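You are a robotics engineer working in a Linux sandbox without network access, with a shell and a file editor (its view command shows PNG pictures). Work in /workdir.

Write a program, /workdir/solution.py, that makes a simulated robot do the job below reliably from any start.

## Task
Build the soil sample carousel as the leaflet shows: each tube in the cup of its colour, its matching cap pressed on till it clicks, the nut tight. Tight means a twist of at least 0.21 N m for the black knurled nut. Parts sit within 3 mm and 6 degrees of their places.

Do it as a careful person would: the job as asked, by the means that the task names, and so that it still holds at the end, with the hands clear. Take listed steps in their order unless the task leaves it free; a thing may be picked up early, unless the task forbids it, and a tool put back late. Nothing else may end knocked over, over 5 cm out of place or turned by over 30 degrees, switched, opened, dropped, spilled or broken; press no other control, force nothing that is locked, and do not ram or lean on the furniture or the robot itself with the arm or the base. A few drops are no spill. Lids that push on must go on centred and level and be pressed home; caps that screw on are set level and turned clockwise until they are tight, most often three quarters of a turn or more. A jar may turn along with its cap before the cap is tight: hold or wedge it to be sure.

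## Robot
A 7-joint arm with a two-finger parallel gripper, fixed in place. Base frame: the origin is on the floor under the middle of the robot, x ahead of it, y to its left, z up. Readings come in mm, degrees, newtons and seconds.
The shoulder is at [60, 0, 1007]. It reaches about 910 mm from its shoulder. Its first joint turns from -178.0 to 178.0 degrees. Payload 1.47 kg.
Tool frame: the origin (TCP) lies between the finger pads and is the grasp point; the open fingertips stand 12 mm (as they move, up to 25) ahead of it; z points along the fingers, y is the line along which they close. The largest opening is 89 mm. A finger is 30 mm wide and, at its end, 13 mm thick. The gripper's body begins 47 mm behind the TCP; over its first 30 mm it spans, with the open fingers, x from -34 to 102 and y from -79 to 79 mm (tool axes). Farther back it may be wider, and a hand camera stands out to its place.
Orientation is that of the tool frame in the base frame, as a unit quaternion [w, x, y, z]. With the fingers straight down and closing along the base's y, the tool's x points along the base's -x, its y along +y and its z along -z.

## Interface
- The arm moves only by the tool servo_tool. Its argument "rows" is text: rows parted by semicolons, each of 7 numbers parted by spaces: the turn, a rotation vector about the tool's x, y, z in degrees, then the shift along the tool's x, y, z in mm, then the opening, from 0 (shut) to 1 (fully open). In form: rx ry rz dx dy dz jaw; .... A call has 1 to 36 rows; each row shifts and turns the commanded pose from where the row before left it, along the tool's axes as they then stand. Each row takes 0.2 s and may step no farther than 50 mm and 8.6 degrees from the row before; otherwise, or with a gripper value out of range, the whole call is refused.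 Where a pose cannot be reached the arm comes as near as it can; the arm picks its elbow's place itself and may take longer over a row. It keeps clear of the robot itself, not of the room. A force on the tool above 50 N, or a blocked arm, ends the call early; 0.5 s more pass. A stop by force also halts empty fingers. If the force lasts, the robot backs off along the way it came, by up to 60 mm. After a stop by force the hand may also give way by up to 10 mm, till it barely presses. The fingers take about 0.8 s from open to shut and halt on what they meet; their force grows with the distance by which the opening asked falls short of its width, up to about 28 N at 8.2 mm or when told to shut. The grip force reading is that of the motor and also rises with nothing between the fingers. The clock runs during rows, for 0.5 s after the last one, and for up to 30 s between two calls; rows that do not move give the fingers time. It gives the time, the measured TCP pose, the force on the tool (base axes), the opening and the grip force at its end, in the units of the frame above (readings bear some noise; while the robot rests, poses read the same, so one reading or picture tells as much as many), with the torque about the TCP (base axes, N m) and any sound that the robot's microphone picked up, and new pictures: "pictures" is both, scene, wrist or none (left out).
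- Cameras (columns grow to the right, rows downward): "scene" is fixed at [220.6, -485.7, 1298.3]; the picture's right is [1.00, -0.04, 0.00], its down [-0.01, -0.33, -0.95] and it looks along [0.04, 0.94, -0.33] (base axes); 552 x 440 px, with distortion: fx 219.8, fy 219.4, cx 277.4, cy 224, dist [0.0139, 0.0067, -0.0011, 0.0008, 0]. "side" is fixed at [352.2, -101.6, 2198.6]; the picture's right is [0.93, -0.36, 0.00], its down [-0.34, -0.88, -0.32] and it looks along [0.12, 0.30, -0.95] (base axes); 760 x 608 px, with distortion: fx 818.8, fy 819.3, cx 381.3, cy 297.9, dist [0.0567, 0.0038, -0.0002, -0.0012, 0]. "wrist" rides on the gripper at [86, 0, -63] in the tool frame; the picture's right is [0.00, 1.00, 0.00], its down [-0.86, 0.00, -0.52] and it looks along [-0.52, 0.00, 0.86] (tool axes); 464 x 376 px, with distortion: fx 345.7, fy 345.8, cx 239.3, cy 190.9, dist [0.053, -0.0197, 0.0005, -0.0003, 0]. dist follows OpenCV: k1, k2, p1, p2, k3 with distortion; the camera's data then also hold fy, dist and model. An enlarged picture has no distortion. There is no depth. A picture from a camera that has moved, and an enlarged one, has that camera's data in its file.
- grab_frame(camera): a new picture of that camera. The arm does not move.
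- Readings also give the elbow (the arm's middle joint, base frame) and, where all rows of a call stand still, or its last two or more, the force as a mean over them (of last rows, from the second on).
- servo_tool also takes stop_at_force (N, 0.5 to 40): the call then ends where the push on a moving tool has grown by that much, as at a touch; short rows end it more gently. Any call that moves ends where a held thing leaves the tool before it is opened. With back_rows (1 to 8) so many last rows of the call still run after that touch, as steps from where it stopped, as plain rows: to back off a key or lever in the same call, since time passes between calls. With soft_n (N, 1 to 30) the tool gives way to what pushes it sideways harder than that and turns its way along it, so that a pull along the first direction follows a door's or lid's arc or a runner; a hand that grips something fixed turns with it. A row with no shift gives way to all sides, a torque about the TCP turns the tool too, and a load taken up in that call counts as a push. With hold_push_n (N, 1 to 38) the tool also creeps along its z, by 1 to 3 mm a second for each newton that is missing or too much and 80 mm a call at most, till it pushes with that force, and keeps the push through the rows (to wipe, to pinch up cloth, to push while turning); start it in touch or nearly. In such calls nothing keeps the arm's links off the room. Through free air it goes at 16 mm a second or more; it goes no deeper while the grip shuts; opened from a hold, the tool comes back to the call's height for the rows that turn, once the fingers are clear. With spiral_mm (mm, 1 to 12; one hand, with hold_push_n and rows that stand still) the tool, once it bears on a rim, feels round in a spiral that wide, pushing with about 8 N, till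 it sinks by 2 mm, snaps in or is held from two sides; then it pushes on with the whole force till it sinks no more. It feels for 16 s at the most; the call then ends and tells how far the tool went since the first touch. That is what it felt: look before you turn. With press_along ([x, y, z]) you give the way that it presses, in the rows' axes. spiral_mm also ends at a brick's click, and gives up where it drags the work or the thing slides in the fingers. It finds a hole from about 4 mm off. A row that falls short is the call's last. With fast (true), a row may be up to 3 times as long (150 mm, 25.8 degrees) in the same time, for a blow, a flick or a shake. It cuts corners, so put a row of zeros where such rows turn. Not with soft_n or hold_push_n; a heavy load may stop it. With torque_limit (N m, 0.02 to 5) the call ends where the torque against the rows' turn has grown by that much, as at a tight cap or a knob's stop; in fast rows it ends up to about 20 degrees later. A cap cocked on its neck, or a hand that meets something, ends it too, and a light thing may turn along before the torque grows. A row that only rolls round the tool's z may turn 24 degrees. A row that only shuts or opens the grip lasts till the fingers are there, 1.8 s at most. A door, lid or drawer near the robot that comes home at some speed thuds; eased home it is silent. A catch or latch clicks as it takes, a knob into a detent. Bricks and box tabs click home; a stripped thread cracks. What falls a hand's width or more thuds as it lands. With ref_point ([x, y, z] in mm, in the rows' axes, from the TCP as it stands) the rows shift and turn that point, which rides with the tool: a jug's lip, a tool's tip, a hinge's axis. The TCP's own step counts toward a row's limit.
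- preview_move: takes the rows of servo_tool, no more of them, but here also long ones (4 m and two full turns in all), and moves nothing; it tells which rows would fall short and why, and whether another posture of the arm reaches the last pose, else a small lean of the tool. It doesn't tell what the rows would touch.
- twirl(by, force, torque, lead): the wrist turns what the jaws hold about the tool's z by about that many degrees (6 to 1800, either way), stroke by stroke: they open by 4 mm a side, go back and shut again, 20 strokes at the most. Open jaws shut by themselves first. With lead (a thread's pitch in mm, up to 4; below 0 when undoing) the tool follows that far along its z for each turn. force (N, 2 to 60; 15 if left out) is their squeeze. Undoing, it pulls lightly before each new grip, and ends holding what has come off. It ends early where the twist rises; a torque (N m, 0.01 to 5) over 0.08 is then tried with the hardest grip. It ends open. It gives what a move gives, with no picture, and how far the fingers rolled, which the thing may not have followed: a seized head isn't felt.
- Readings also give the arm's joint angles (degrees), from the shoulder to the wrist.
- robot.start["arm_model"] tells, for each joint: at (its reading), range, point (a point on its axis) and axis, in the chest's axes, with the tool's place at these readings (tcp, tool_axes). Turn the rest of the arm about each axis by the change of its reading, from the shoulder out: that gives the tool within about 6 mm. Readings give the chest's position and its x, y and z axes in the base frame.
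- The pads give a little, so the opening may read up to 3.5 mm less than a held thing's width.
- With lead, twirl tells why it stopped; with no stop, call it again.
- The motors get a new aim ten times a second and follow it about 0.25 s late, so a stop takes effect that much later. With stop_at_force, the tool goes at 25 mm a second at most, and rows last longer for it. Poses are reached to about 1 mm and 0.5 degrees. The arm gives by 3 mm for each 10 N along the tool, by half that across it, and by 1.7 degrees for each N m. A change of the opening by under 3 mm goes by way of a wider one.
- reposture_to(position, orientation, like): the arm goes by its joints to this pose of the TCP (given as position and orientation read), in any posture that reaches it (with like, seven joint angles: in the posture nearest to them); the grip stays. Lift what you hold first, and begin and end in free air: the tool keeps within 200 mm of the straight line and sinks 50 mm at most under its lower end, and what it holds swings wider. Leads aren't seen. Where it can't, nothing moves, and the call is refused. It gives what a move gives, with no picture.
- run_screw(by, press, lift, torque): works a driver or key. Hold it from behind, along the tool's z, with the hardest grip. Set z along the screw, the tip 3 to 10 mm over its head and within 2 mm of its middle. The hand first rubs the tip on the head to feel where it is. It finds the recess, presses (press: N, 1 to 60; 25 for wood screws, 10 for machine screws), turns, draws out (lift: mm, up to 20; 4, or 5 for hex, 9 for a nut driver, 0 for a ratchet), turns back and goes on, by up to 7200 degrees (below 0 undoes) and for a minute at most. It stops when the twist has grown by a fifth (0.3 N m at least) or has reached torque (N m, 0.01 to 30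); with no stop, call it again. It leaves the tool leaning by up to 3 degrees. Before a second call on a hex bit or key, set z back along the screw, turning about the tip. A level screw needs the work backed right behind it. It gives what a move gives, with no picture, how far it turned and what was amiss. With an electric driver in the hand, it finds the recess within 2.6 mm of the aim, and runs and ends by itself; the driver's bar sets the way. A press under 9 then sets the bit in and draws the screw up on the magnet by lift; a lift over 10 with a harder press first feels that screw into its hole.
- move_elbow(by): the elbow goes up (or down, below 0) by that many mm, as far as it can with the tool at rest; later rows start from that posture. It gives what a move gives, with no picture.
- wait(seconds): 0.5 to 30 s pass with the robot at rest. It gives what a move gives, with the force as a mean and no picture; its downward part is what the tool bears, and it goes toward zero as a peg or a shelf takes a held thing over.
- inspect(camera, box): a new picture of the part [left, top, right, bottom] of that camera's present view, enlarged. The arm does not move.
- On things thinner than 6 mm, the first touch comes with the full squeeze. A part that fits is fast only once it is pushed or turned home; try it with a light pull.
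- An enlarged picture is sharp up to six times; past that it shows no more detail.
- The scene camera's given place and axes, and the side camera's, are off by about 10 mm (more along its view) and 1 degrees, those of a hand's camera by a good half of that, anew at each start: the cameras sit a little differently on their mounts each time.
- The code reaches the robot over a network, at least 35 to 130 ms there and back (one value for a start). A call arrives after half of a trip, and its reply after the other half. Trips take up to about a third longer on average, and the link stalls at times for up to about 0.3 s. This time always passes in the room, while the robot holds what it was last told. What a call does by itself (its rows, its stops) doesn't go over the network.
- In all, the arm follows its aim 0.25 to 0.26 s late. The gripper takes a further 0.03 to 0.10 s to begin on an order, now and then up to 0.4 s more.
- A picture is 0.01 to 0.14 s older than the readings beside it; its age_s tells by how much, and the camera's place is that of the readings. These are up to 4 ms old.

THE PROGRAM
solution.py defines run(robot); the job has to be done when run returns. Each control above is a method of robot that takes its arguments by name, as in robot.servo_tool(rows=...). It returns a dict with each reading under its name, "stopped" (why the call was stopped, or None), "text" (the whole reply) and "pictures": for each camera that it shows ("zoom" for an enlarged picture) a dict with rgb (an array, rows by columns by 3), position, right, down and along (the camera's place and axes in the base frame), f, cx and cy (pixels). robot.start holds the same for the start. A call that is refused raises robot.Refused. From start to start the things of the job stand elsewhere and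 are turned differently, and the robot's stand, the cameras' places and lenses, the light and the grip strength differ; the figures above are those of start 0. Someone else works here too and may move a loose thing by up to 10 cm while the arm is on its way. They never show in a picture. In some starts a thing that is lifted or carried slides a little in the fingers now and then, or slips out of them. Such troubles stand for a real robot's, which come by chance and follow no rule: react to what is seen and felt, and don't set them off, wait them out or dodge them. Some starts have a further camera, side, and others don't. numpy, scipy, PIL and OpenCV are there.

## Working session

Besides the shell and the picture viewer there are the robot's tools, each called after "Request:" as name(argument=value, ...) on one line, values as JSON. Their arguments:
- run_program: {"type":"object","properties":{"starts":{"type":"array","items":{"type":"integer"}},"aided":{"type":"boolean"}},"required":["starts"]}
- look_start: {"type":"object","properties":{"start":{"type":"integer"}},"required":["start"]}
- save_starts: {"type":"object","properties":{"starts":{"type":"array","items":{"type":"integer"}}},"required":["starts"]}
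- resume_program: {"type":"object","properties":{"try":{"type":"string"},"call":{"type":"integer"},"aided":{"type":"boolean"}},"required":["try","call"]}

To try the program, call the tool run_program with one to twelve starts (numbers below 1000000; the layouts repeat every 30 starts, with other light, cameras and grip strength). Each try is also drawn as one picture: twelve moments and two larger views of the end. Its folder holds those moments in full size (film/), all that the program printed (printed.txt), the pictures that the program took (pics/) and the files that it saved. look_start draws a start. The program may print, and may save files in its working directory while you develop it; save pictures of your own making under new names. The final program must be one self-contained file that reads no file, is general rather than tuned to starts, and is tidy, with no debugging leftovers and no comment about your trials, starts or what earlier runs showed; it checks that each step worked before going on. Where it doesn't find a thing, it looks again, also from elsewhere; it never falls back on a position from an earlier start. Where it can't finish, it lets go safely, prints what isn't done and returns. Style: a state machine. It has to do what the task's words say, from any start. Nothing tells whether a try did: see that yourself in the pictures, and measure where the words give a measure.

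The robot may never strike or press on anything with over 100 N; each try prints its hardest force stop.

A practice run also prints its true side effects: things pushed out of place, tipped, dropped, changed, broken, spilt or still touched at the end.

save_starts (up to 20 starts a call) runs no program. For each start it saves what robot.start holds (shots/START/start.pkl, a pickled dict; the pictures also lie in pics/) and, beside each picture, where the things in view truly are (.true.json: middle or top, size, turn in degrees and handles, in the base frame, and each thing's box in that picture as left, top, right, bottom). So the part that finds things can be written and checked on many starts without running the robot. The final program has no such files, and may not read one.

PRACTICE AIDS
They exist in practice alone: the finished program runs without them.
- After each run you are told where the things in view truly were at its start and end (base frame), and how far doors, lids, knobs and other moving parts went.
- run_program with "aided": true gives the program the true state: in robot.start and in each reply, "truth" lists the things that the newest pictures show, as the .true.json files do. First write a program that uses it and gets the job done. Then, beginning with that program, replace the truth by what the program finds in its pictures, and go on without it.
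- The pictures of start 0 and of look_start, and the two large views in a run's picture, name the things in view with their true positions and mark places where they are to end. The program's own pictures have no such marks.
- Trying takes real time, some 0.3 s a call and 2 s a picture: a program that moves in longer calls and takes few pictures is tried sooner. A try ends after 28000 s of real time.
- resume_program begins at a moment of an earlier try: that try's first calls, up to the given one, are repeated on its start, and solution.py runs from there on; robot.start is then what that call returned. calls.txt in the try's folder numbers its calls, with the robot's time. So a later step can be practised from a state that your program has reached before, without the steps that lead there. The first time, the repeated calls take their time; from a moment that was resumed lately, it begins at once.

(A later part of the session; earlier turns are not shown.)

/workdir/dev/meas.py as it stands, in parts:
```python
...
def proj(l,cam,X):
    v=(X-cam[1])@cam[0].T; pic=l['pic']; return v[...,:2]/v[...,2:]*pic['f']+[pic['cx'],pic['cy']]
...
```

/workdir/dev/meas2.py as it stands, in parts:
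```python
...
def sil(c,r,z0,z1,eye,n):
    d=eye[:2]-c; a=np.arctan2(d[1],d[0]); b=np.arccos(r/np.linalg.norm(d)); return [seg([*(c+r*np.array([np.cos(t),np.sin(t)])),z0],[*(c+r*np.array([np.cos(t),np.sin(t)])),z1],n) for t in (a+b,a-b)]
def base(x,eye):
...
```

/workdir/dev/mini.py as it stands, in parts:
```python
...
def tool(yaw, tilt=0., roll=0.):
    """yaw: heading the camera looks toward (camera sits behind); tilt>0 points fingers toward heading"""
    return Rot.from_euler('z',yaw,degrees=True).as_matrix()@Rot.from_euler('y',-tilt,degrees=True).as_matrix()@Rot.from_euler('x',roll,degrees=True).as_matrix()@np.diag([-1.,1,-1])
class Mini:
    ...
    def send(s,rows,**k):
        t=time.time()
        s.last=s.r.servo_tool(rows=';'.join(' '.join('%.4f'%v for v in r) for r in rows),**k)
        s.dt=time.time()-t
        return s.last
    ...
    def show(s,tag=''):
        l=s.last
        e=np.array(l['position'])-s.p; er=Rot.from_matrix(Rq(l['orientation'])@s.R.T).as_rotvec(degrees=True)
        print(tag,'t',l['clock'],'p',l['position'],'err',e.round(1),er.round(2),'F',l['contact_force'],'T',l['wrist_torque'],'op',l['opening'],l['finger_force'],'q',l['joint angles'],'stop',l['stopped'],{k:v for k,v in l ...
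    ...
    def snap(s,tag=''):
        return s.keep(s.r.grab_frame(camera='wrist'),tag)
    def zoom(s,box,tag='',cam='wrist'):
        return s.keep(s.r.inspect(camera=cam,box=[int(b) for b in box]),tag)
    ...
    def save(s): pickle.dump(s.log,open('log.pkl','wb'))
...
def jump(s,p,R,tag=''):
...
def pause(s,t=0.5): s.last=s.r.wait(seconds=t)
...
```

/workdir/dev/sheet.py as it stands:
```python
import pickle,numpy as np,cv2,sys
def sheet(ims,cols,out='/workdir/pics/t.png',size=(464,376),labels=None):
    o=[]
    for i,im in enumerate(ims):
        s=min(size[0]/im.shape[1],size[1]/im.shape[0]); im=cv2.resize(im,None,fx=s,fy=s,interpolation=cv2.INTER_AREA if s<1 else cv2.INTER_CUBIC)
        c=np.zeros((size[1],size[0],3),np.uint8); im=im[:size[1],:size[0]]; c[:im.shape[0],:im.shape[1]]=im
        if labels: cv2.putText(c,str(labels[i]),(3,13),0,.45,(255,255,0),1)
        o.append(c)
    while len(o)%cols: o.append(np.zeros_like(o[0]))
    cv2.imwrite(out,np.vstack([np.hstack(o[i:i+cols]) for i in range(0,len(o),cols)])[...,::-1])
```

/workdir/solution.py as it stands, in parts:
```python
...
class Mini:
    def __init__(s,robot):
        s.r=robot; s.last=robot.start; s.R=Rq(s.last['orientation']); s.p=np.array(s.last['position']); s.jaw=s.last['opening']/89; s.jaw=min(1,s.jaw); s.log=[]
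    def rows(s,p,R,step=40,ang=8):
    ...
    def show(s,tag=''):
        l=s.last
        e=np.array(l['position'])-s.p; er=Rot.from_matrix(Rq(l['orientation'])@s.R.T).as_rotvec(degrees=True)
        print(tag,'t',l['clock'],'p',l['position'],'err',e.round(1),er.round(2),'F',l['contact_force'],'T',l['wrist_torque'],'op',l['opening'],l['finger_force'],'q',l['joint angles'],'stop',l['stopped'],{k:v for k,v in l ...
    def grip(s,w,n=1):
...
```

View /workdir/pics/t.png

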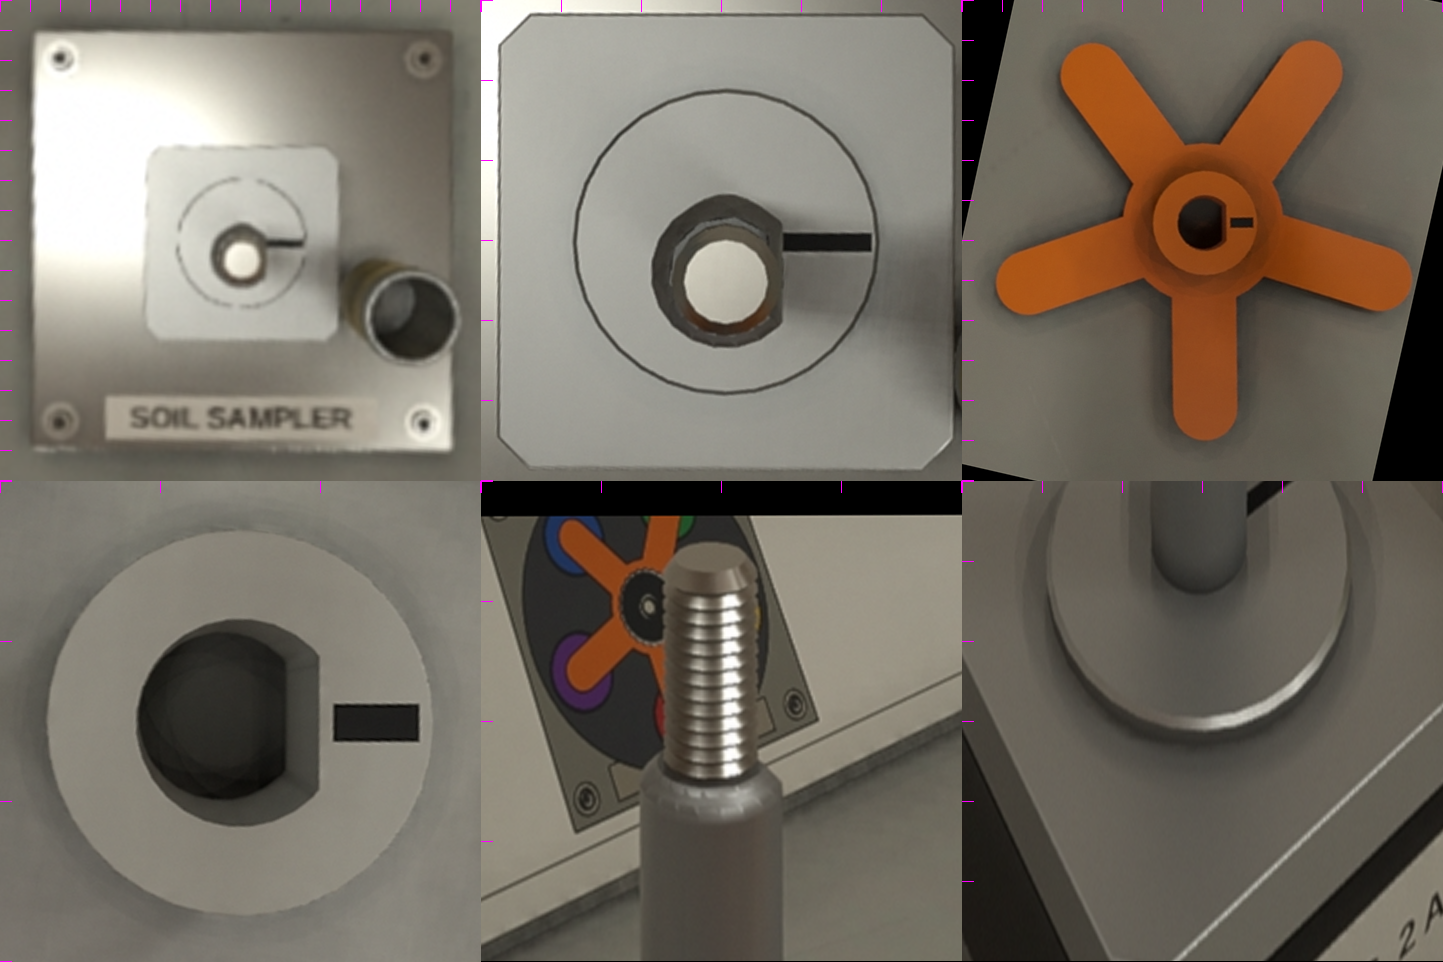

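```bash
cd /workdir/dev; sed -i 's|np.arccos(r/np.linalg.norm(d))|np.arccos(min(1,r/np.linalg.norm(d)))|; /^D=np.array(D)/d; /^y=fit(Ls,grey/d' meas2.py; sed -i '/^y=fit/d;/^c=(y/d;/^ims=/d;/^     ortho/d;/^sheet/d' t.py; cat >> t.py <<'E'
# hand outline in tool planes, from the scene camera
H=[l for l in L if l['tag'].startswith('hand')]
def handview(l,plane,S=2.4):
    pic=l['pic']; cam=(np.array([pic['right'],pic['down'],pic['along']]),pic['position']); u=np.arange(-100,140,1/S); w=np.arange(-150,40,1/S)
    X=u[None,:,None]*np.eye(3)[plane]+w[:,None,None]*[0,0,1]; uv=proj(l,cam,l['p']+X@l['R'].T).astype(np.float32); im=cv2.remap(pic['rgb'],uv[...,0],uv[...,1],cv2.INTER_CUBIC)
    im=(255*(im/255)**.6).astype(np.uint8)
    for k in range(-100,140,20): im[::3,int((k+100)*S)]=(0,255,255) if k else (255,0,0)
    for k in range(-140,40,20): im[int((k+150)*S),::3]=(0,255,255) if k else (255,0,0)
    return im
sheet([handview(H[3],0),handview(H[4],1),handview(H[5],1),handview(H[6],1)],2,size=(576,456))
E
python3 t.py
```

```text
given med 0.113 [0.1, 0.18, 0.06, 0.13] {'x': 498.84, 'y': 246.08, 'r': 13.91, 'c': 0.67, 'h': 8.98, 'ri': 7.17, 'b': 0.6}
given med 0.09 [0.12, 0.08, 0.12, 0.05] {'x': 555.25, 'y': 139.6, 'r': 16.01, 'c': 0.88, 'h': 20.22, 'ri': 4.36, 'b': 6.75}
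given med 0.081 [0.1, 0.09, 0.05, 0.08] {'x': 614.86, 'y': 235.04, 'r': 15.98, 'c': 0.9, 'h': 14.45, 'b': -0.05}
given med 0.049 [0.05, 0.06, 0.04] {'x': 402.77, 'y': 271.54, 'r': 13.0, 'rt': 11.44, 'h': 75.11, 'a': 11.86, 'b': 35.61, 'c': 47.96, 'd': 63.74}
```

View /workdir/pics/t.png

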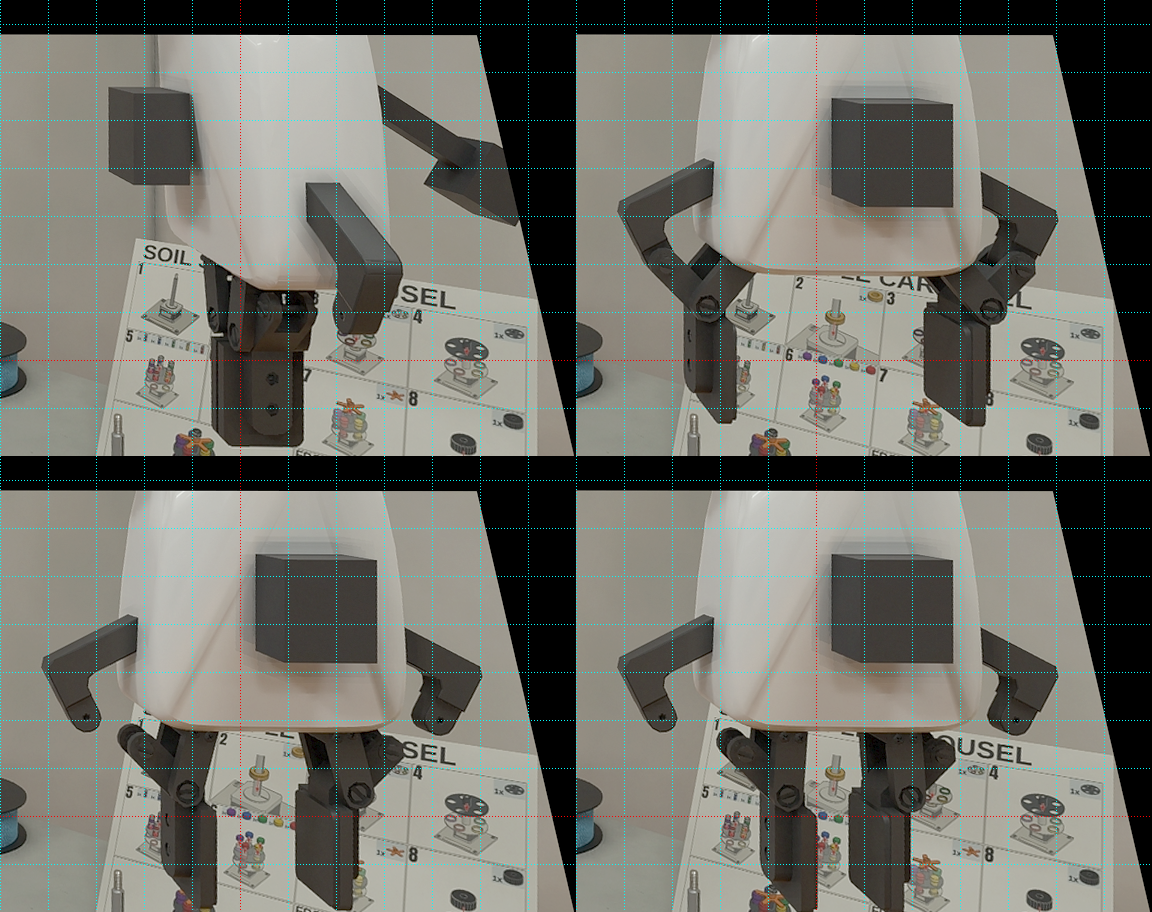

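```bash
cd /workdir
cat dev/mini.py > solution.py; cat >> solution.py <<'E'
def sync(m): m.p=np.array(m.last['position']); m.R=tool(m.yaw)
def az(p): return np.degrees(np.arctan2(p[1],p[0]-60))
def rel(p,yaw): return (yaw-az(p))%360-180
def carry(m,p,yaw,tag=''):
    p=np.array(p,float); y0=az(m.p)+rel(m.p,m.yaw)+180; y1=az(p)+rel(p,yaw)+180; p0=m.p.copy()
    n=int(max(1,np.linalg.norm(p-p0)/35,abs(y1-y0)/7))+1; rows=[]
    for i in range(1,n+1):
        q=p0+(p-p0)*i/n; R=tool(y0+(y1-y0)*i/n); rows+=m.rows(q,R,50,8.5); m.p=q; m.R=R
    for i in range(0,n,36): m.send(rows[i:i+36])
    m.yaw=yaw
    if tag: m.show(tag)
def down(m,z,f,tag,step=4):
    rows=m.rows([*m.p[:2],z],m.R,step); p0=m.p.copy(); m.send(rows[:36],stop_at_force=f); m.p=np.array([*p0[:2],z])
    m.show(tag+' z=%.1f'%m.last['position'][2])
    if m.last['stopped']: sync(m)
    return m.last['stopped']
def q(m,p,step=40):
    m.send(m.rows(p,m.R,step)); m.p=np.array(p,float)
def setjaw(m,w,show=''):
    m.jaw=w/89; m.send([[0,0,0,0,0,0,m.jaw]])
    if show: m.show(show)
def pick(m,xy,ztip,yaw,w,tag,H=980):
    carry(m,[*xy,H],yaw); setjaw(m,w+14); q(m,[*xy,ztip+24+30]); down(m,ztip+24,6,tag+' down',6); setjaw(m,0,tag+' grip'); q(m,[*xy,H]); m.pause(); m.zoom([130,170,350,376],'in_'+tag)
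def truth(m,n):
    t=m.r.grab_frame(camera='side')['truth']
    print('   TRUTH',[(x['name'],x['centre'],x['yaw'],x['tilt']) for x in t if any(k in x['name'] for k in n)])
def run(robot):
    m=Mini(robot); B=np.array([501.8,402.6]); by=-44.4
    T={t['name']:t for t in robot.start['truth']}
    m.jump([430,150,900],tool(-158)); m.yaw=-158
    q(m,[600,100,800]);
    for w in (0,26,45,65,89):
        setjaw(m,w); q(m,[600,100,772]); down(m,745,3,'touch %d'%w,1); m.pause(); m.show('  z=%.1f'%m.last['position'][2]); q(m,[600,100,790])
    q(m,[600,100,980])
    pick(m,[520,358],805,-68,26,'ytube'); carry(m,[460,180,980],-100); q(m,[460,180,835]); down(m,815,4,'set',2); setjaw(m,40); q(m,[460,180,980])
    T['yellow sample tube']['centre']=[460,180,777]
    pick(m,[498.4,245.3],741.5,-150,28,'collar'); carry(m,[*B,960],-140); m.pause(); m.zoom([130,170,350,376],'over_collar')
    down(m,865,5,'collar on',3); q(m,m.p+[0,0,2]); setjaw(m,40,'release'); q(m,[*B,980]); truth(m,['collar'])
    pick(m,[385.4,595.1],784-16,-150,24,'cup'); carry(m,[*B,985],-150+by+111.5); m.pause(); m.snap('over_cup')
    down(m,880,5,'cup on',3); setjaw(m,36,'release'); q(m,[*B,980]); truth(m,['cup'])
    pick(m,[693.7,336.9],782-20,-170,24,'grey'); carry(m,[*B,980],-170+by+123.2); m.pause(); m.snap('over_grey')
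    down(m,884,5,'grey on',3); setjaw(m,36,'release'); q(m,[*B,980]); truth(m,['grey','cup'])
    cols=dict(yellow=-18,green=54,blue=126,purple=198,red=270)
    def seat(c): a=np.radians(by+cols[c]); return B+46*np.array([np.cos(a),np.sin(a)])
    def syaw(c):
        y=by+cols[c]
        return y if abs(rel(seat(c),y))<140 else y+180
    for c,y in (('yellow',-150),('red',-150),('purple',-150),('blue',-135),('green',-135)):
        pick(m,T[c+' sample tube']['centre'][:2],815-18,y,26,c+'tube',1010); carry(m,[*seat(c),1010],syaw(c)); q(m,[*seat(c),945]); m.pause(); m.snap('over_tube')
        down(m,878,5,c+' in',2); setjaw(m,34,'release'); q(m,[*seat(c),980])
    truth(m,['tube','plate'])
    m.save()
E
```

```text
(no output)
```

Request:
run_program(starts=[0], aided=true)

```text
start 0: the program ran to its end; ended at 267 s after 163 calls; force stops 0; side effects: none; picture: runs/007_start0/film.png
truly, at the start (base frame, mm): brass collar middle [499.0, 246.0, 744.0], turned -73.0 degrees; white cup plate middle [386.0, 595.0, 762.0], turned -112.0 degrees; grey guide plate middle [694.0, 337.0, 761.0], turned -124.0 degrees; orange star keeper middle [853.0, 243.0, 750.0], turned -142.0 degrees; red sample tube middle [403.0, 271.0, 777.0], turned -142.0 degrees; yellow sample tube middle [520.0, 358.0, 783.0], turned 5.0 degrees; green sample tube middle [248.0, 646.0, 777.0], turned -167.0 degrees; blue sample tube middle [213.0, 610.0, 777.0], turned -71.0 degrees; purple sample tube middle [385.0, 344.0, 777.0], turned 92.0 degrees; red tube cap middle [545.0, 559.0, 747.0], turned -15.0 degrees; yellow tube cap middle [646.0, 467.0, 747.0], turned -116.0 degrees; green tube cap middle [708.0, 33.0, 747.0], turned -120.0 degrees; blue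 tube cap middle [615.0, 235.0, 747.0], turned 176.0 degrees; purple tube cap middle [563.0, 299.0, 747.0], turned -3.0 degrees; black knurled nut middle [555.0, 139.0, 750.0], turned 157.0 degrees
truly, at the end (base frame, mm): white cup plate middle [502.0, 403.0, 823.0], turned -44.0 degrees; grey guide plate middle [694.0, 337.0, 761.0], turned -124.0 degrees; orange star keeper middle [853.0, 243.0, 750.0], turned -142.0 degrees; red sample tube middle [403.0, 271.0, 777.0], turned -142.0 degrees; yellow sample tube middle [460.0, 179.0, 777.0], turned -27.0 degrees; green sample tube middle [248.0, 646.0, 777.0], turned -167.0 degrees; blue sample tube middle [213.0, 610.0, 777.0], turned -71.0 degrees; purple sample tube middle [385.0, 344.0, 777.0], turned 92.0 degrees; yellow tube cap middle [646.0, 467.0, 747.0], turned -116.0 degrees; green tube cap middle [708.0, 33.0, 747.0], turned -120.0 degrees; blue tube cap middle [615.0, 235.0, 747.0], turned 176.0 degrees; purple tube cap middle [563.0, 299.0, 747.0], turned -3.0 degrees; black knurled nut middle [551.0, 139.0, 750.0], turned 157.0 degrees; carousel leaflet middle [771.0, 589.0, 873.0], turned -38.0 degrees
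11 19.33] q3 24.8 F [0.3, 0.2, 0.3] T [0.0, 0.04, -0.01] op 0.0 22.8  
release [-42.2 -62.7  -3.4] [ 0.04 -0.11 19.33] q3 24.9 F [0.2, -0.5, -0.6] T [-0.01, 0.0, 0.0] op 33.9 0.0  {'mean force': [-0.42, -0.26, -0.35]}
purpletube down z=817.0 [-28.6 -88.6  -4. ] [-0.03  0.11 19.29] q3 26.8 F [0.2, -0.3, 0.3] T [-0.01, -0.01, 0.03] op 39.9 0.0  
purpletube grip [-28.6 -88.6  -3.9] [ 0.    0.   19.29] q3 26.8 F [0.0, 0.1, -0.4] T [-0.02, 0.01, 0.0] op 0.1 22.1  {'mean force': [-0.12, -0.05, 0.15]}
purple in z=872.8 [-59.2 -68.4  -5.2] [ 0.03  0.11 19.06] q3 34.2 F [0.0, 0.0, -0.5] T [0.01, -0.06, 0.0] op 0.1 22.4  
release [-59.2 -68.4  -5.2] [ 0.03  0.11 19.06] q3 34.2 F [0.5, -0.9, 0.7] T [-0.01, 0.0, 0.0] op 34.0 0.1  {'mean force': [0.08, -0.12, 0.01]}
bluetube down z=815.2 [-107.  -160.4   -5.8] [ 0.06  0.15 19.52] q3 49.2 F [-0.3, -1.1, 0.5] T [0.03, 0.01, -0.02] op 39.9 0.1  
bluetube grip [-107.  -160.4   -5.4] [ 0.06  0.15 19.52] q3 49.3 F [-0.1, 0.8, 0.6] T [0.01, 0.03, 0.01] op 0.0 22.9  {'mean force': [0.04, -0.14, -0.05]}
blue in z=871.4 [-70.4 -53.8  -6.6] [-0.08  0.09 19.11] q3 32.4 F [-0.1, 0.0, -0.4] T [0.03, -0.02, 0.02] op 0.0 22.5  
release [-70.3 -53.9  -6.6] [-0.08  0.09 19.11] q3 32.4 F [-0.2, -1.4, 0.1] T [0.02, -0.01, 0.01] op 34.1 0.1  {'mean force': [0.09, 0.17, -0.21]}
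greentube down z=813.9 [-120.4 -151.2   -7.1] [-0.11 -0.04 19.27] q3 41.4 F [-1.5, 0.4, -0.5] T [0.03, 0.0, 0.01] op 40.0 0.2  
greentube grip [-120.4 -151.2   -7. ] [-0.11 -0.04 19.27] q3 41.4 F [0.1, 1.0, 0.0] T [-0.01, 0.0, 0.02] op 0.0 22.9  {'mean force': [0.01, -0.21, 0.18]}
green in z=870.8 [-59.6 -38.8  -7.2] [1.100e-01 1.000e-02 1.936e+01] q3 25.4 F [-0.4, -0.8, -0.3] T [-0.03, 0.0, -0.03] op 0.0 23.2  
release [-59.7 -39.2  -7.1] [1.100e-01 1.000e-02 1.936e+01] q3 25.4 F [-0.3, 0.4, 0.0] T [-0.04, 0.0, 0.02] op 33.8 0.2  {'mean force': [0.16, 0.14, 0.08]}
   TRUTH [('white cup plate', [502.0, 403.0, 823.0], -44.0, 0), ('grey guide plate', [694.0, 337.0, 761.0], -124.0, 0), ('red sample tube', [403.0, 271.0, 777.0], -142.0, 0), ('yellow sample tube', [460.0, 179.0, 777.0], -27.0, 0), ('green sample tube', [248.0, 646.0, 777.0], -167.0, 0), ('blue sample tube', [213.0, 610.0, 777.0], -71.0, 0), ('purple sample tube', [385.0, 344.0, 777.0], 92.0, 0), ('yellow tube cap', [646.0, 467.0, 747.0], -116.0, 0), ('green tube cap', [708.0, 33.0, 747.0], -120.0, 0), ('blue tube cap', [615.0, 235.0, 747.0], 176.0, 0), ('purple tube cap', [563.0, 299.0, 747.0], -3.0, 0)]
```

```bash
cd /workdir; d=$(ls -d runs/*/ | tail -1); echo $d; cat $d/printed.txt | sed 's/\] \[[^]]*\] q3/] q3/; s/{.mean force.: /mf/' | cut -c1-250 | head -45; tail -1 $d/calls.txt
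```

```text
runs/007_start0/
 jump 0.9s sim 2.8 [-0.2 -0.5  0. ] [ 0.32  0.18 -0.21] dq [ 5.7 -0.1 -5.8 -0.1 -0.7  0.1  0.6] None
touch 0 z=764.4 [-0.3 -0.1 19.4] q3 -4.1 F [-0.2, -0.5, -0.2] T [-0.04, -0.04, 0.0] op 0.0 22.1 stopped in row 10: the force on the tool changed by as much as was asked; the commanded pose now lies on the row's line, as far along as the tool got {'st
  z=764.4 [0.1 0.  0. ] q3 -4.1 F [0.4, -1.1, 0.1] T [0.0, 0.02, 0.0] op 0.0 22.5  mf[-0.18, 0.01, 0.19]}
touch 26 z=765.2 [-0.1  0.1 20.2] q3 -3.9 F [-0.2, 0.3, -0.7] T [0.02, 0.0, 0.01] op 26.2 0.1 stopped in row 9: the force on the tool changed by as much as was asked; the commanded pose now lies on the row's line, as far along as the tool got {'stopp
  z=765.3 [0.1 0.1 0.1] q3 -3.9 F [0.4, -0.4, -0.4] T [-0.03, -0.02, -0.01] op 26.2 0.0  mf[-0.24, 0.23, -0.09]}
touch 45 z=763.6 [ 0.   0.2 18.6] q3 -3.8 F [-0.2, 0.4, 0.6] T [0.03, 0.0, 0.0] op 44.8 0.1 stopped in row 12: the force on the tool changed by as much as was asked; the commanded pose now lies on the row's line, as far along as the tool got {'stoppe
  z=763.6 [0.1 0.  0. ] q3 -3.8 F [0.4, 0.5, 0.4] T [-0.04, 0.01, 0.01] op 44.8 0.0  mf[0.05, 0.1, 0.43]}
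touch 65 z=760.1 [-0.1  0.2 15.1] q3 -3.6 F [-0.7, 0.0, 0.6] T [-0.03, 0.04, 0.01] op 64.7 0.2 stopped in row 14: the force on the tool changed by as much as was asked; the commanded pose now lies on the row's line, as far along as the tool got {'sto
  z=760.1 [ 0.1 -0.1  0. ] q3 -3.6 F [0.6, -0.5, 0.3] T [-0.01, 0.01, 0.0] op 64.7 0.1  mf[0.13, 0.05, 0.24]}
touch 89 z=771.7 [ 0.7  0.3 26.7] q3 -3.4 F [0.5, -0.1, 2.1] T [0.09, 0.03, -0.02] op 89.0 0.1 stopped in row 5: the force on the tool changed by as much as was asked; the commanded pose now lies on the row's line, as far along as the tool got {'stop
  z=771.7 [-1.2 -0.8  0. ] q3 -3.5 F [1.0, 0.1, 0.4] T [0.05, 0.05, 0.0] op 89.0 0.0  mf[0.53, 0.05, 0.82]}
ytube down z=829.2 [-1.3 -1.1  0.2] q3 14.9 F [-0.6, 0.0, -0.9] T [0.0, 0.02, -0.01] op 40.0 0.1  
ytube grip [-1.1 -1.1  0.3] q3 14.9 F [0.3, 0.0, 0.6] T [-0.03, 0.01, 0.03] op 25.7 27.7  mf[0.16, -0.08, 0.21]}
set z=823.3 [-0.3 -0.8  8.3] q3 9.9 F [0.7, -0.9, 0.4] T [-0.01, 0.0, 0.0] op 25.2 28.0 stopped in row 8: the force on the tool changed by as much as was asked; the commanded pose now lies on the row's line, as far along as the tool got {'stopped in 
collar down z=765.7 [0.2 0.3 0.2] q3 11.0 F [1.1, 0.3, 0.8] T [0.0, -0.01, 0.0] op 42.2 0.0  
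collar grip [ 0.   0.3 -0.1] q3 11.0 F [0.4, 0.3, -0.1] T [-0.02, 0.0, 0.02] op 27.0 27.5  mf[0.2, 0.05, 0.24]}
collar on z=876.4 [ 0.   0.6 11.4] q3 17.9 F [0.1, 0.0, 0.2] T [0.01, 0.02, 0.02] op 27.0 28.1 stopped in row 30: the force on the tool changed by as much as was asked; the commanded pose now lies on the row's line, as far along as the tool got {'sto
release [-0.3 -0.1 -0.3] q3 17.9 F [0.1, 0.2, -0.2] T [0.01, 0.0, -0.01] op 40.4 0.0  mf[0.15, -0.3, -0.24]}
   TRUTH [('brass collar', [502.0, 403.0, 796.0], -73.0, 0)]
cup down z=791.7 [-0.5 -0.5 -0.3] q3 16.3 F [-0.6, 0.4, 0.4] T [0.01, 0.01, -0.01] op 38.3 0.0  
cup grip [-0.4 -0.6 -0.3] q3 16.3 F [0.0, 0.6, 0.0] T [-0.12, -0.03, 0.02] op 23.4 27.8  mf[0.17, -0.16, -0.06]}
cup on z=879.4 [ 0.2 -0.4 -0.6] q3 27.7 F [0.8, 0.3, -0.4] T [-0.01, 0.01, 0.03] op 23.4 27.6  
release [ 0.2 -0.4 -0.4] q3 27.7 F [-0.3, -0.1, -0.3] T [0.02, 0.0, 0.04] op 35.8 0.0  mf[0.07, -0.26, -0.37]}
   TRUTH [('white cup plate', [502.0, 403.0, 823.0], -44.0, 0)]
grey down z=785.9 [-42.8  13.8  -0.1] q3 8.6 F [-1.0, -0.9, 1.4] T [-0.04, -0.01, 0.01] op 38.1 0.1  
grey grip [-43.   13.8  -1. ] q3 8.6 F [-0.5, 0.0, 0.6] T [-0.01, -0.01, -0.03] op 0.3 21.3  mf[0.13, -0.01, 0.48]}
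grey on z=883.0 [-54.5 -53.3  -1. ] q3 25.1 F [0.0, 0.3, -0.5] T [-0.02, -0.03, 0.04] op 0.3 21.6  
release [-54.5 -53.3  -0.8] q3 25.1 F [0.3, -0.4, -0.6] T [0.03, -0.01, -0.02] op 35.8 0.1  mf[0.01, 0.13, -0.12]}
   TRUTH [('white cup plate', [502.0, 403.0, 823.0], -44.0, 0), ('grey guide plate', [694.0, 337.0, 761.0], -124.0, 0)]
yellowtube down z=820.3 [ 20.5 -54.4  -0.7] q3 12.4 F [0.0, -0.8, -0.8] T [0.0, 0.0, -0.01] op 39.8 0.0  
yellowtube grip [ 20.4 -54.4  -0.7] q3 12.4 F [0.2, -0.2, 0.5] T [0.02, 0.02, 0.01] op 0.0 22.4  mf[0.21, -0.1, 0.09]}
yellow in z=875.9 [-42.  -43.9  -2.1] q3 22.1 F [-0.4, 0.4, -0.5] T [-0.02, 0.0, 0.02] op 0.0 22.6  
release [-42.  -43.8  -2.1] q3 22.1 F [0.1, -1.2, -0.7] T [0.02, 0.02, 0.02] op 34.1 0.0  mf[0.11, 0.19, 0.0]}
redtube down z=818.4 [ -5.8 -78.9  -2.6] q3 21.1 F [-0.8, 0.1, 0.2] T [-0.01, 0.0, 0.03] op 40.0 0.0  
redtube grip [ -5.8 -79.2  -2.7] q3 21.1 F [-0.2, 0.6, -0.7] T [-0.03, 0.03, 0.0] op 0.0 22.0  mf[-0.06, 0.09, 0.14]}
red in z=873.5 [-42.2 -62.6  -4.5] q3 24.8 F [0.3, 0.2, 0.3] T [0.0, 0.04, -0.01] op 0.0 22.8  
release [-42.2 -62.7  -3.4] q3 24.9 F [0.2, -0.5, -0.6] T [-0.01, 0.0, 0.0] op 33.9 0.0  mf[-0.42, -0.26, -0.35]}
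purpletube down z=817.0 [-28.6 -88.6  -4. ] q3 26.8 F [0.2, -0.3, 0.3] T [-0.01, -0.01, 0.03] op 39.9 0.0  
purpletube grip [-28.6 -88.6  -3.9] q3 26.8 F [0.0, 0.1, -0.4] T [-0.02, 0.01, 0.0] op 0.1 22.1  mf[-0.12, -0.05, 0.15]}
purple in z=872.8 [-59.2 -68.4  -5.2] q3 34.2 F [0.0, 0.0, -0.5] T [0.01, -0.06, 0.0] op 0.1 22.4  
release [-59.2 -68.4  -5.2] q3 34.2 F [0.5, -0.9, 0.7] T [-0.01, 0.0, 0.0] op 34.0 0.1  mf[0.08, -0.12, 0.01]}
bluetube down z=815.2 [-107.  -160.4   -5.8] q3 49.2 F [-0.3, -1.1, 0.5] T [0.03, 0.01, -0.02] op 39.9 0.1  
bluetube grip [-107.  -160.4   -5.4] q3 49.3 F [-0.1, 0.8, 0.6] T [0.01, 0.03, 0.01] op 0.0 22.9  mf[0.04, -0.14, -0.05]}
blue in z=871.4 [-70.4 -53.8  -6.6] q3 32.4 F [-0.1, 0.0, -0.4] T [0.03, -0.02, 0.02] op 0.0 22.5  
release [-70.3 -53.9  -6.6] q3 32.4 F [-0.2, -1.4, 0.1] T [0.02, -0.01, 0.01] op 34.1 0.1  mf[0.09, 0.17, -0.21]}
163 267.4 s grab_frame
```

```bash
cd /workdir
cat > dev/a_geom.py <<'E'
"""Builds the soil sample carousel: a state machine over sight, planning and guarded moves.

Lengths are in mm, angles in degrees, forces in N, all in the base frame unless said otherwise.
A hand pose is (x, y, z, heading, tilt): the fingers close along a level line, the hand camera
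looks towards the heading, and a positive tilt points the fingers towards the heading too.
"""
from dataclasses import dataclass, field

import cv2
import numpy as np
from scipy.ndimage import gaussian_filter1d
from scipy.spatial.transform import Rotation

UP = np.array([0.0, 0.0, 1.0])


class Trouble(Exception):
    """A step did not work out; it may be tried again."""


class GiveUp(Exception):
    """The job cannot be finished."""


# ---------------------------------------------------------------------------------------------
# Geometry
# ---------------------------------------------------------------------------------------------

def norm(v):
    return np.linalg.norm(v, axis=-1)


def unit(v):
    return v / np.maximum(norm(v), 1e-9)[..., None]


def dot(a, b):
    return (a * b).sum(-1)


def wrap(angle):
    return (angle + 180.0) % 360.0 - 180.0


def bearing(v):
    return np.degrees(np.arctan2(v[..., 1], v[..., 0]))


def towards(angle):
    """The level unit vector of a bearing."""
    a = np.radians(angle)
    return np.stack([np.cos(a), np.sin(a), np.zeros_like(a)], -1)


def turn(vector):
    return Rotation.from_rotvec(vector, degrees=True).as_matrix()


def frame(position=(0, 0, 0), rotation=np.eye(3)):
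    """A 4 x 4 pose."""
    pose = np.eye(4)
    pose[:3, :3], pose[:3, 3] = rotation, position
    return pose


def upright(position, yaw=0.0):
    return frame(position, turn(UP * yaw))


def apply(pose, points):
    return points @ pose[:3, :3].T + pose[:3, 3]


def yaw_of(pose):
    return float(bearing(pose[:3, 0]))


def lean_of(pose):
    """The angle between a part's axis and the vertical."""
    return float(np.degrees(np.arccos(np.clip(pose[2, 2], -1, 1))))


def tool_axes(hand):
    """Rotation matrices of hand poses."""
    hand = np.asarray(hand, float)
    ahead, tilt = towards(hand[..., 3]), np.radians(hand[..., 4])[..., None]
    x = -ahead * np.cos(tilt) - UP * np.sin(tilt)
    z = ahead * np.sin(tilt) - UP * np.cos(tilt)
    return np.stack([x, np.cross(z, x), z], -1)


def tool_frame(hand):
    return frame(hand[:3], tool_axes(hand))


def hand_of(pose):
    """The hand pose nearest to a tool frame."""
    heading = bearing(pose[:3, 1]) - 90.0
    tilt = np.degrees(np.arctan2(pose[:3, 2] @ towards(heading), -pose[2, 2]))
    return np.array([*pose[:3, 3], heading, tilt])


def raised(hand, by):
    return np.asarray(hand, float) + np.array([0, 0, by, 0, 0.0])


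def between(start, goal, step, angle=7.5):
    """Hand poses along the straight way, the start left out."""
    change = goal - start
    count = int(max(norm(change[:3]) / step, norm(change[3:]) / angle)) + 1
    return start + change * np.linspace(0, 1, count + 1)[1:, None]

E
cat > dev/b_arm.py <<'E'

# ---------------------------------------------------------------------------------------------
# The arm
# ---------------------------------------------------------------------------------------------

FULL_OPENING = 89.0
UPPER_ARM = (293.0, 52.5)       # along the link, and across it
FOREARM = (342.5, 77.5)
WRIST = (247.0, 76.0)


def fingertip(opening):
    """How far the fingertips stand ahead of the TCP."""
    return float(np.interp(opening, [0, 26, 45, 65, 89], [24.4, 25.2, 23.6, 20.1, 12.0]))


def posture(hands, shoulder):
    """Joint angles with the elbow on top, the reach to spare, the wrist and the forearm's axis."""
    hands = np.asarray(hands, float)
    axes = tool_axes(hands)
    z = axes[..., 2]
    knuckle = hands[..., :3] - WRIST[0] * z - shoulder
    upper, fore = np.hypot(*UPPER_ARM), np.hypot(*FOREARM)
    forearm = unit(knuckle * [1, 1, 0])
    for _ in range(8):
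        across = unit(forearm - z * dot(forearm, z)[..., None])
        wrist = knuckle - WRIST[1] * across
        span = np.clip(norm(wrist), 60.0, upper + fore - 1e-6)
        slope = np.arctan2(norm(wrist[..., :2]), wrist[..., 2])
        lower = (slope + np.arccos((fore ** 2 + span ** 2 - upper ** 2) / (2 * fore * span))
                 + np.arctan2(FOREARM[1], FOREARM[0]))
        forearm = towards(bearing(wrist)) * np.sin(lower)[..., None] + UP * np.cos(lower)[..., None]
    higher = (slope - np.arccos((upper ** 2 + span ** 2 - fore ** 2) / (2 * upper * span))
              - np.arctan2(UPPER_ARM[1], UPPER_ARM[0]))

    def twist(a, b, axis):
        return np.arctan2(dot(np.cross(a, b), axis), dot(a, b))

    joints = np.stack([np.radians(bearing(wrist)), higher, 0 * higher, lower - higher,
                       twist(towards(bearing(wrist) + 90), np.cross(forearm, z), forearm),
                       np.arccos(np.clip(dot(forearm, z), -1, 1)),
                       twist(across, axes[..., 0], z)], -1)
    return np.degrees(joints), upper + fore - norm(wrist), wrist + shoulder, forearm


class Arm:
    """Moves the hand and keeps track of its commanded pose."""

    def __init__(self, robot):
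        self.robot = robot
        self.reply = robot.start
        self.shoulder = (np.array(robot.start["chest position"])
                         + np.array(robot.start["arm_model"]["point"][1]))
        self.aim = self.measured
        self.jaw = min(self.reply["opening"] / FULL_OPENING, 1.0)

    @property
    def measured(self):
        w, x, y, z = self.reply["orientation"]
        return frame(self.reply["position"], Rotation.from_quat([x, y, z, w]).as_matrix())

    @property
    def hand(self):
        return hand_of(self.aim)

    @property
    def opening(self):
        return self.reply["opening"]

    def ease(self, hands):
        """How well hand poses lie within reach and joint ranges; below zero they do not."""
        joints, spare, wrist, _ = posture(hands, self.shoulder)
        return np.minimum.reduce([spare - 5, 158 - abs(joints[..., 6]), 140 - abs(joints[..., 4]),
                                  joints[..., 5] - 18, 155 - joints[..., 3],
                                  norm((wrist - self.shoulder)[..., :2]) - 170])

    def settle(self, seconds=0.5):
        """Waits at rest; gives the mean force on the tool."""
        self.reply = self.robot.wait(seconds=seconds)
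        return np.array(self.reply["mean force"])

    def run_rows(self, rows, **guards):
        text = ";".join(" ".join("%.4f" % value for value in row) for row in rows)
        self.reply = self.robot.servo_tool(rows=text, **guards)
        return self.reply

    def follow(self, hands, **guards):
        """Goes through closely spaced hand poses; False if the move ended early."""
        for first in range(0, len(hands), 36):
            rows, start = [], self.aim
            for hand in hands[first:first + 36]:
                goal = tool_frame(hand)
                step = np.linalg.inv(self.aim) @ goal
                rows.append([*Rotation.from_matrix(step[:3, :3]).as_rotvec(degrees=True),
                             *step[:3, 3], self.jaw])
                self.aim = goal
            reply = self.run_rows(rows, **guards)
            if reply["stopped"] or "out of reach" in reply["text"]:
                self.resume_from(start)
                return False
        return True

    def resume_from(self, start):
        """After an early end the command lies on the way from start, as far as the tool got."""
        here, way = self.measured, unit(self.aim[:3, 3] - start[:3, 3])
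        on_way = start[:3, 3] + way * dot(here[:3, 3] - start[:3, 3], way)
        kept = norm(on_way - here[:3, 3]) < 2 and np.allclose(start[:3, :3], self.aim[:3, :3], atol=2e-3)
        self.aim = frame(on_way, self.aim[:3, :3]) if kept else here

    def line(self, goal, step=40.0, **guards):
        """Goes straight to a hand pose, turning the short way; False if it ended early."""
        start, goal = self.hand, np.array(goal, float)
        goal[3] = start[3] + wrap(goal[3] - start[3])
        return self.follow(between(start, goal, step), **guards)

    def touch(self, goal, force, step=4.0):
        """Goes gently towards a hand pose; True if something was met on the way."""
        return not self.line(goal, step, stop_at_force=force)

    def swing(self, hand):
        """Goes by the joints to a pose in free air, with the elbow on top."""
        x, y, z, w = Rotation.from_matrix(tool_axes(hand)).as_quat()
        self.reply = self.robot.reposture_to(
            position=[float(v) for v in hand[:3]], orientation=[float(v) for v in (w, x, y, z)],
            like=[float(v) for v in posture(hand, self.shoulder)[0]])
        self.aim = self.measured if self.reply["stopped"] else tool_frame(hand)

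    def lift_elbow(self):
        if abs(self.reply["joint angles"][2]) > 15:
            self.reply = self.robot.move_elbow(by=200)

    def set_opening(self, width):
        self.jaw = float(np.clip(width / FULL_OPENING, 0, 1))
        self.run_rows([[0, 0, 0, 0, 0, 0, self.jaw]])

E
cat > dev/x1.py <<'E'
import pickle
LOG=[]
def show(a,tag):
    l=a.reply; e=np.array(l['position'])-a.aim[:3,3]
    print(tag,'z',l['position'][2],'e',e.round(1),'q3',l['joint angles'][2],'q7',l['joint angles'][6],'F',l['contact_force'],'Tz',l['wrist_torque'][2],'op',l['opening'],l['finger_force'],{k:(v if not isinstance(v,str) else v[:110]) for k,v in l.items() if v and k not in('clock','position','orientation','contact_force','wrist_torque','opening','finger_force','joint angles','text','pictures','truth','elbow','chest position','chest axes',"joints allow a turn about the tool's z of",'mean force') and not k.startswith('stopped ')} or '')
def snap(a,tag,box=None):
    a.settle(); r=a.robot.inspect(camera='wrist',box=box) if box else a.robot.grab_frame(camera='wrist')
    LOG.append(dict(tag=tag,pic=list(r['pictures'].values())[0],read={k:v for k,v in a.reply.items() if k!='pictures'},truth=r.get('truth')))
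def carry(a,goal):
    s=a.hand; g=np.array(goal,float); az=lambda h:bearing(h[:3]-a.shoulder)
    s[3]=az(s)+(s[3]-az(s))%360; g[3]=az(g)+(g[3]-az(g))%360
    W=between(s,g,40); e=a.ease(W).min()
    if e<-4: print('EASE',e)
    if not a.follow(W): show(a,'SHORT')
    q=a.reply['joint angles'][2]; c=a.reply['clock']; a.lift_elbow()
    if abs(q)>15: print('  elbow',q,a.reply['joint angles'][2],round(a.reply['clock']-c,1),(a.measured-a.aim)[:3,3].round(1))
def truth(a,n):
    t=a.robot.grab_frame(camera='side')['truth']
    print('   TRUTH',[(x['name'][:10],x['centre'],x['yaw'],x['tilt']) for x in t if any(k in x['name'] for k in n)])
def grasp(xy,ztip,yaw,tilt=0):
    h=np.array([0,0,0,yaw,tilt],float); R=tool_axes(h); t=np.radians(abs(tilt)); x=np.sign(tilt)*8*min(1,abs(tilt)/30)
    p=np.array([*xy,0])-R@[x,0,25]; p[2]=ztip+25*np.cos(t)+15*np.sin(t); h[:3]=p; return h
def pick(a,h,w,tag,H=990):
    top=h.copy(); top[2]=H; mid=raised(h,60)
    if a.ease(top)<0: top[:2]=a.shoulder[:2]+unit(h[:2]-a.shoulder[:2])*(norm(h[:2]-a.shoulder[:2])-50)
    carry(a,top); a.set_opening(w+14); a.line(mid); a.line(raised(h,20)); a.touch(h,6); a.set_opening(0); show(a,tag+' grip'); a.line(mid); a.line(top); snap(a,'in_'+tag,[130,170,350,376])
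def relay(a,xy,ztip,yaw,tilt,w,to,yaw2,tag):
    pick(a,grasp(xy,ztip,yaw,tilt),w,tag,900); h=grasp(to,ztip,yaw2,tilt); carry(a,[*h[:2],900,*h[3:]]); a.line(raised(h,8)); a.touch(raised(h,-3),3,2); show(a,'set'); a.set_opening(w+12); a.line(raised(h,190))
B=np.array([501.8,402.6]); by=-44.4
cols=dict(yellow=-18,green=54,blue=126,purple=198,red=270)
def seat(c): return B+46*towards(by+cols[c])[:2]
def syaw(a,c): return max((by+cols[c],by+cols[c]+180),key=lambda y:a.ease([*seat(c),950,y,0]))
E
cat dev/a_geom.py dev/b_arm.py dev/x1.py > solution.py; cat >> solution.py <<'E'
def run(robot):
    a=Arm(robot); a.set_opening(40); a.line(raised(a.hand,10)); 
    a.swing(np.array([*B,990,-140,0.]))
    pick(a,grasp([693.7,336.9],762,-170),24,'grey'); carry(a,[*B,980,-170+by+123.2,0]); snap(a,'over_grey')
    a.touch(raised(a.hand,-95),5); show(a,'grey on'); a.set_opening(36); a.line([*B,980,*a.hand[3:]]); truth(a,['plate'])
    for c,xy,y in (('yellow',(460,179),-150),('red',(402.3,270.7),-150),('purple',(385,344),-140),('blue',(213,610),-135),('green',(248,646),-135)):
        pick(a,grasp(xy,793,y),26,c+'tube',1010); carry(a,[*seat(c),1010,syaw(a,c),0]); a.line(raised(a.hand,-70)); snap(a,'over_tube')
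        a.touch(raised(a.hand,-62),5,3); show(a,c+' in'); a.set_opening(34); a.line(raised(a.hand,100))
    truth(a,['tube','plate'])
    for c,xy,y,F in (('blue',(614.4,234.2),-150,30),('purple',(563,299),-100,20)):
        pick(a,grasp(xy,743,y),32,c+'cap'); carry(a,[*seat(c),990,syaw(a,c),0]); a.line(raised(a.hand,-70)); snap(a,'over_cap')
        a.touch(raised(a.hand,-30),3,2); show(a,c+' touch')
        for i in range(22):
            a.line(raised(a.hand,-1)); show(a,'  press')
            if a.reply['contact_force'][2]>F or a.reply['stopped']: break
        a.set_opening(40); a.line(raised(a.hand,100)); truth(a,[c]); snap(a,'capped')
    pickle.dump(LOG,open('log.pkl','wb'))
E
grep -n "grab_frame" runs/007_start0/calls.txt | head -4
```

```text
57:57 86.0 s grab_frame
68:68 102.2 s grab_frame
72:72 112.2 s grab_frame
83:83 129.7 s grab_frame
```

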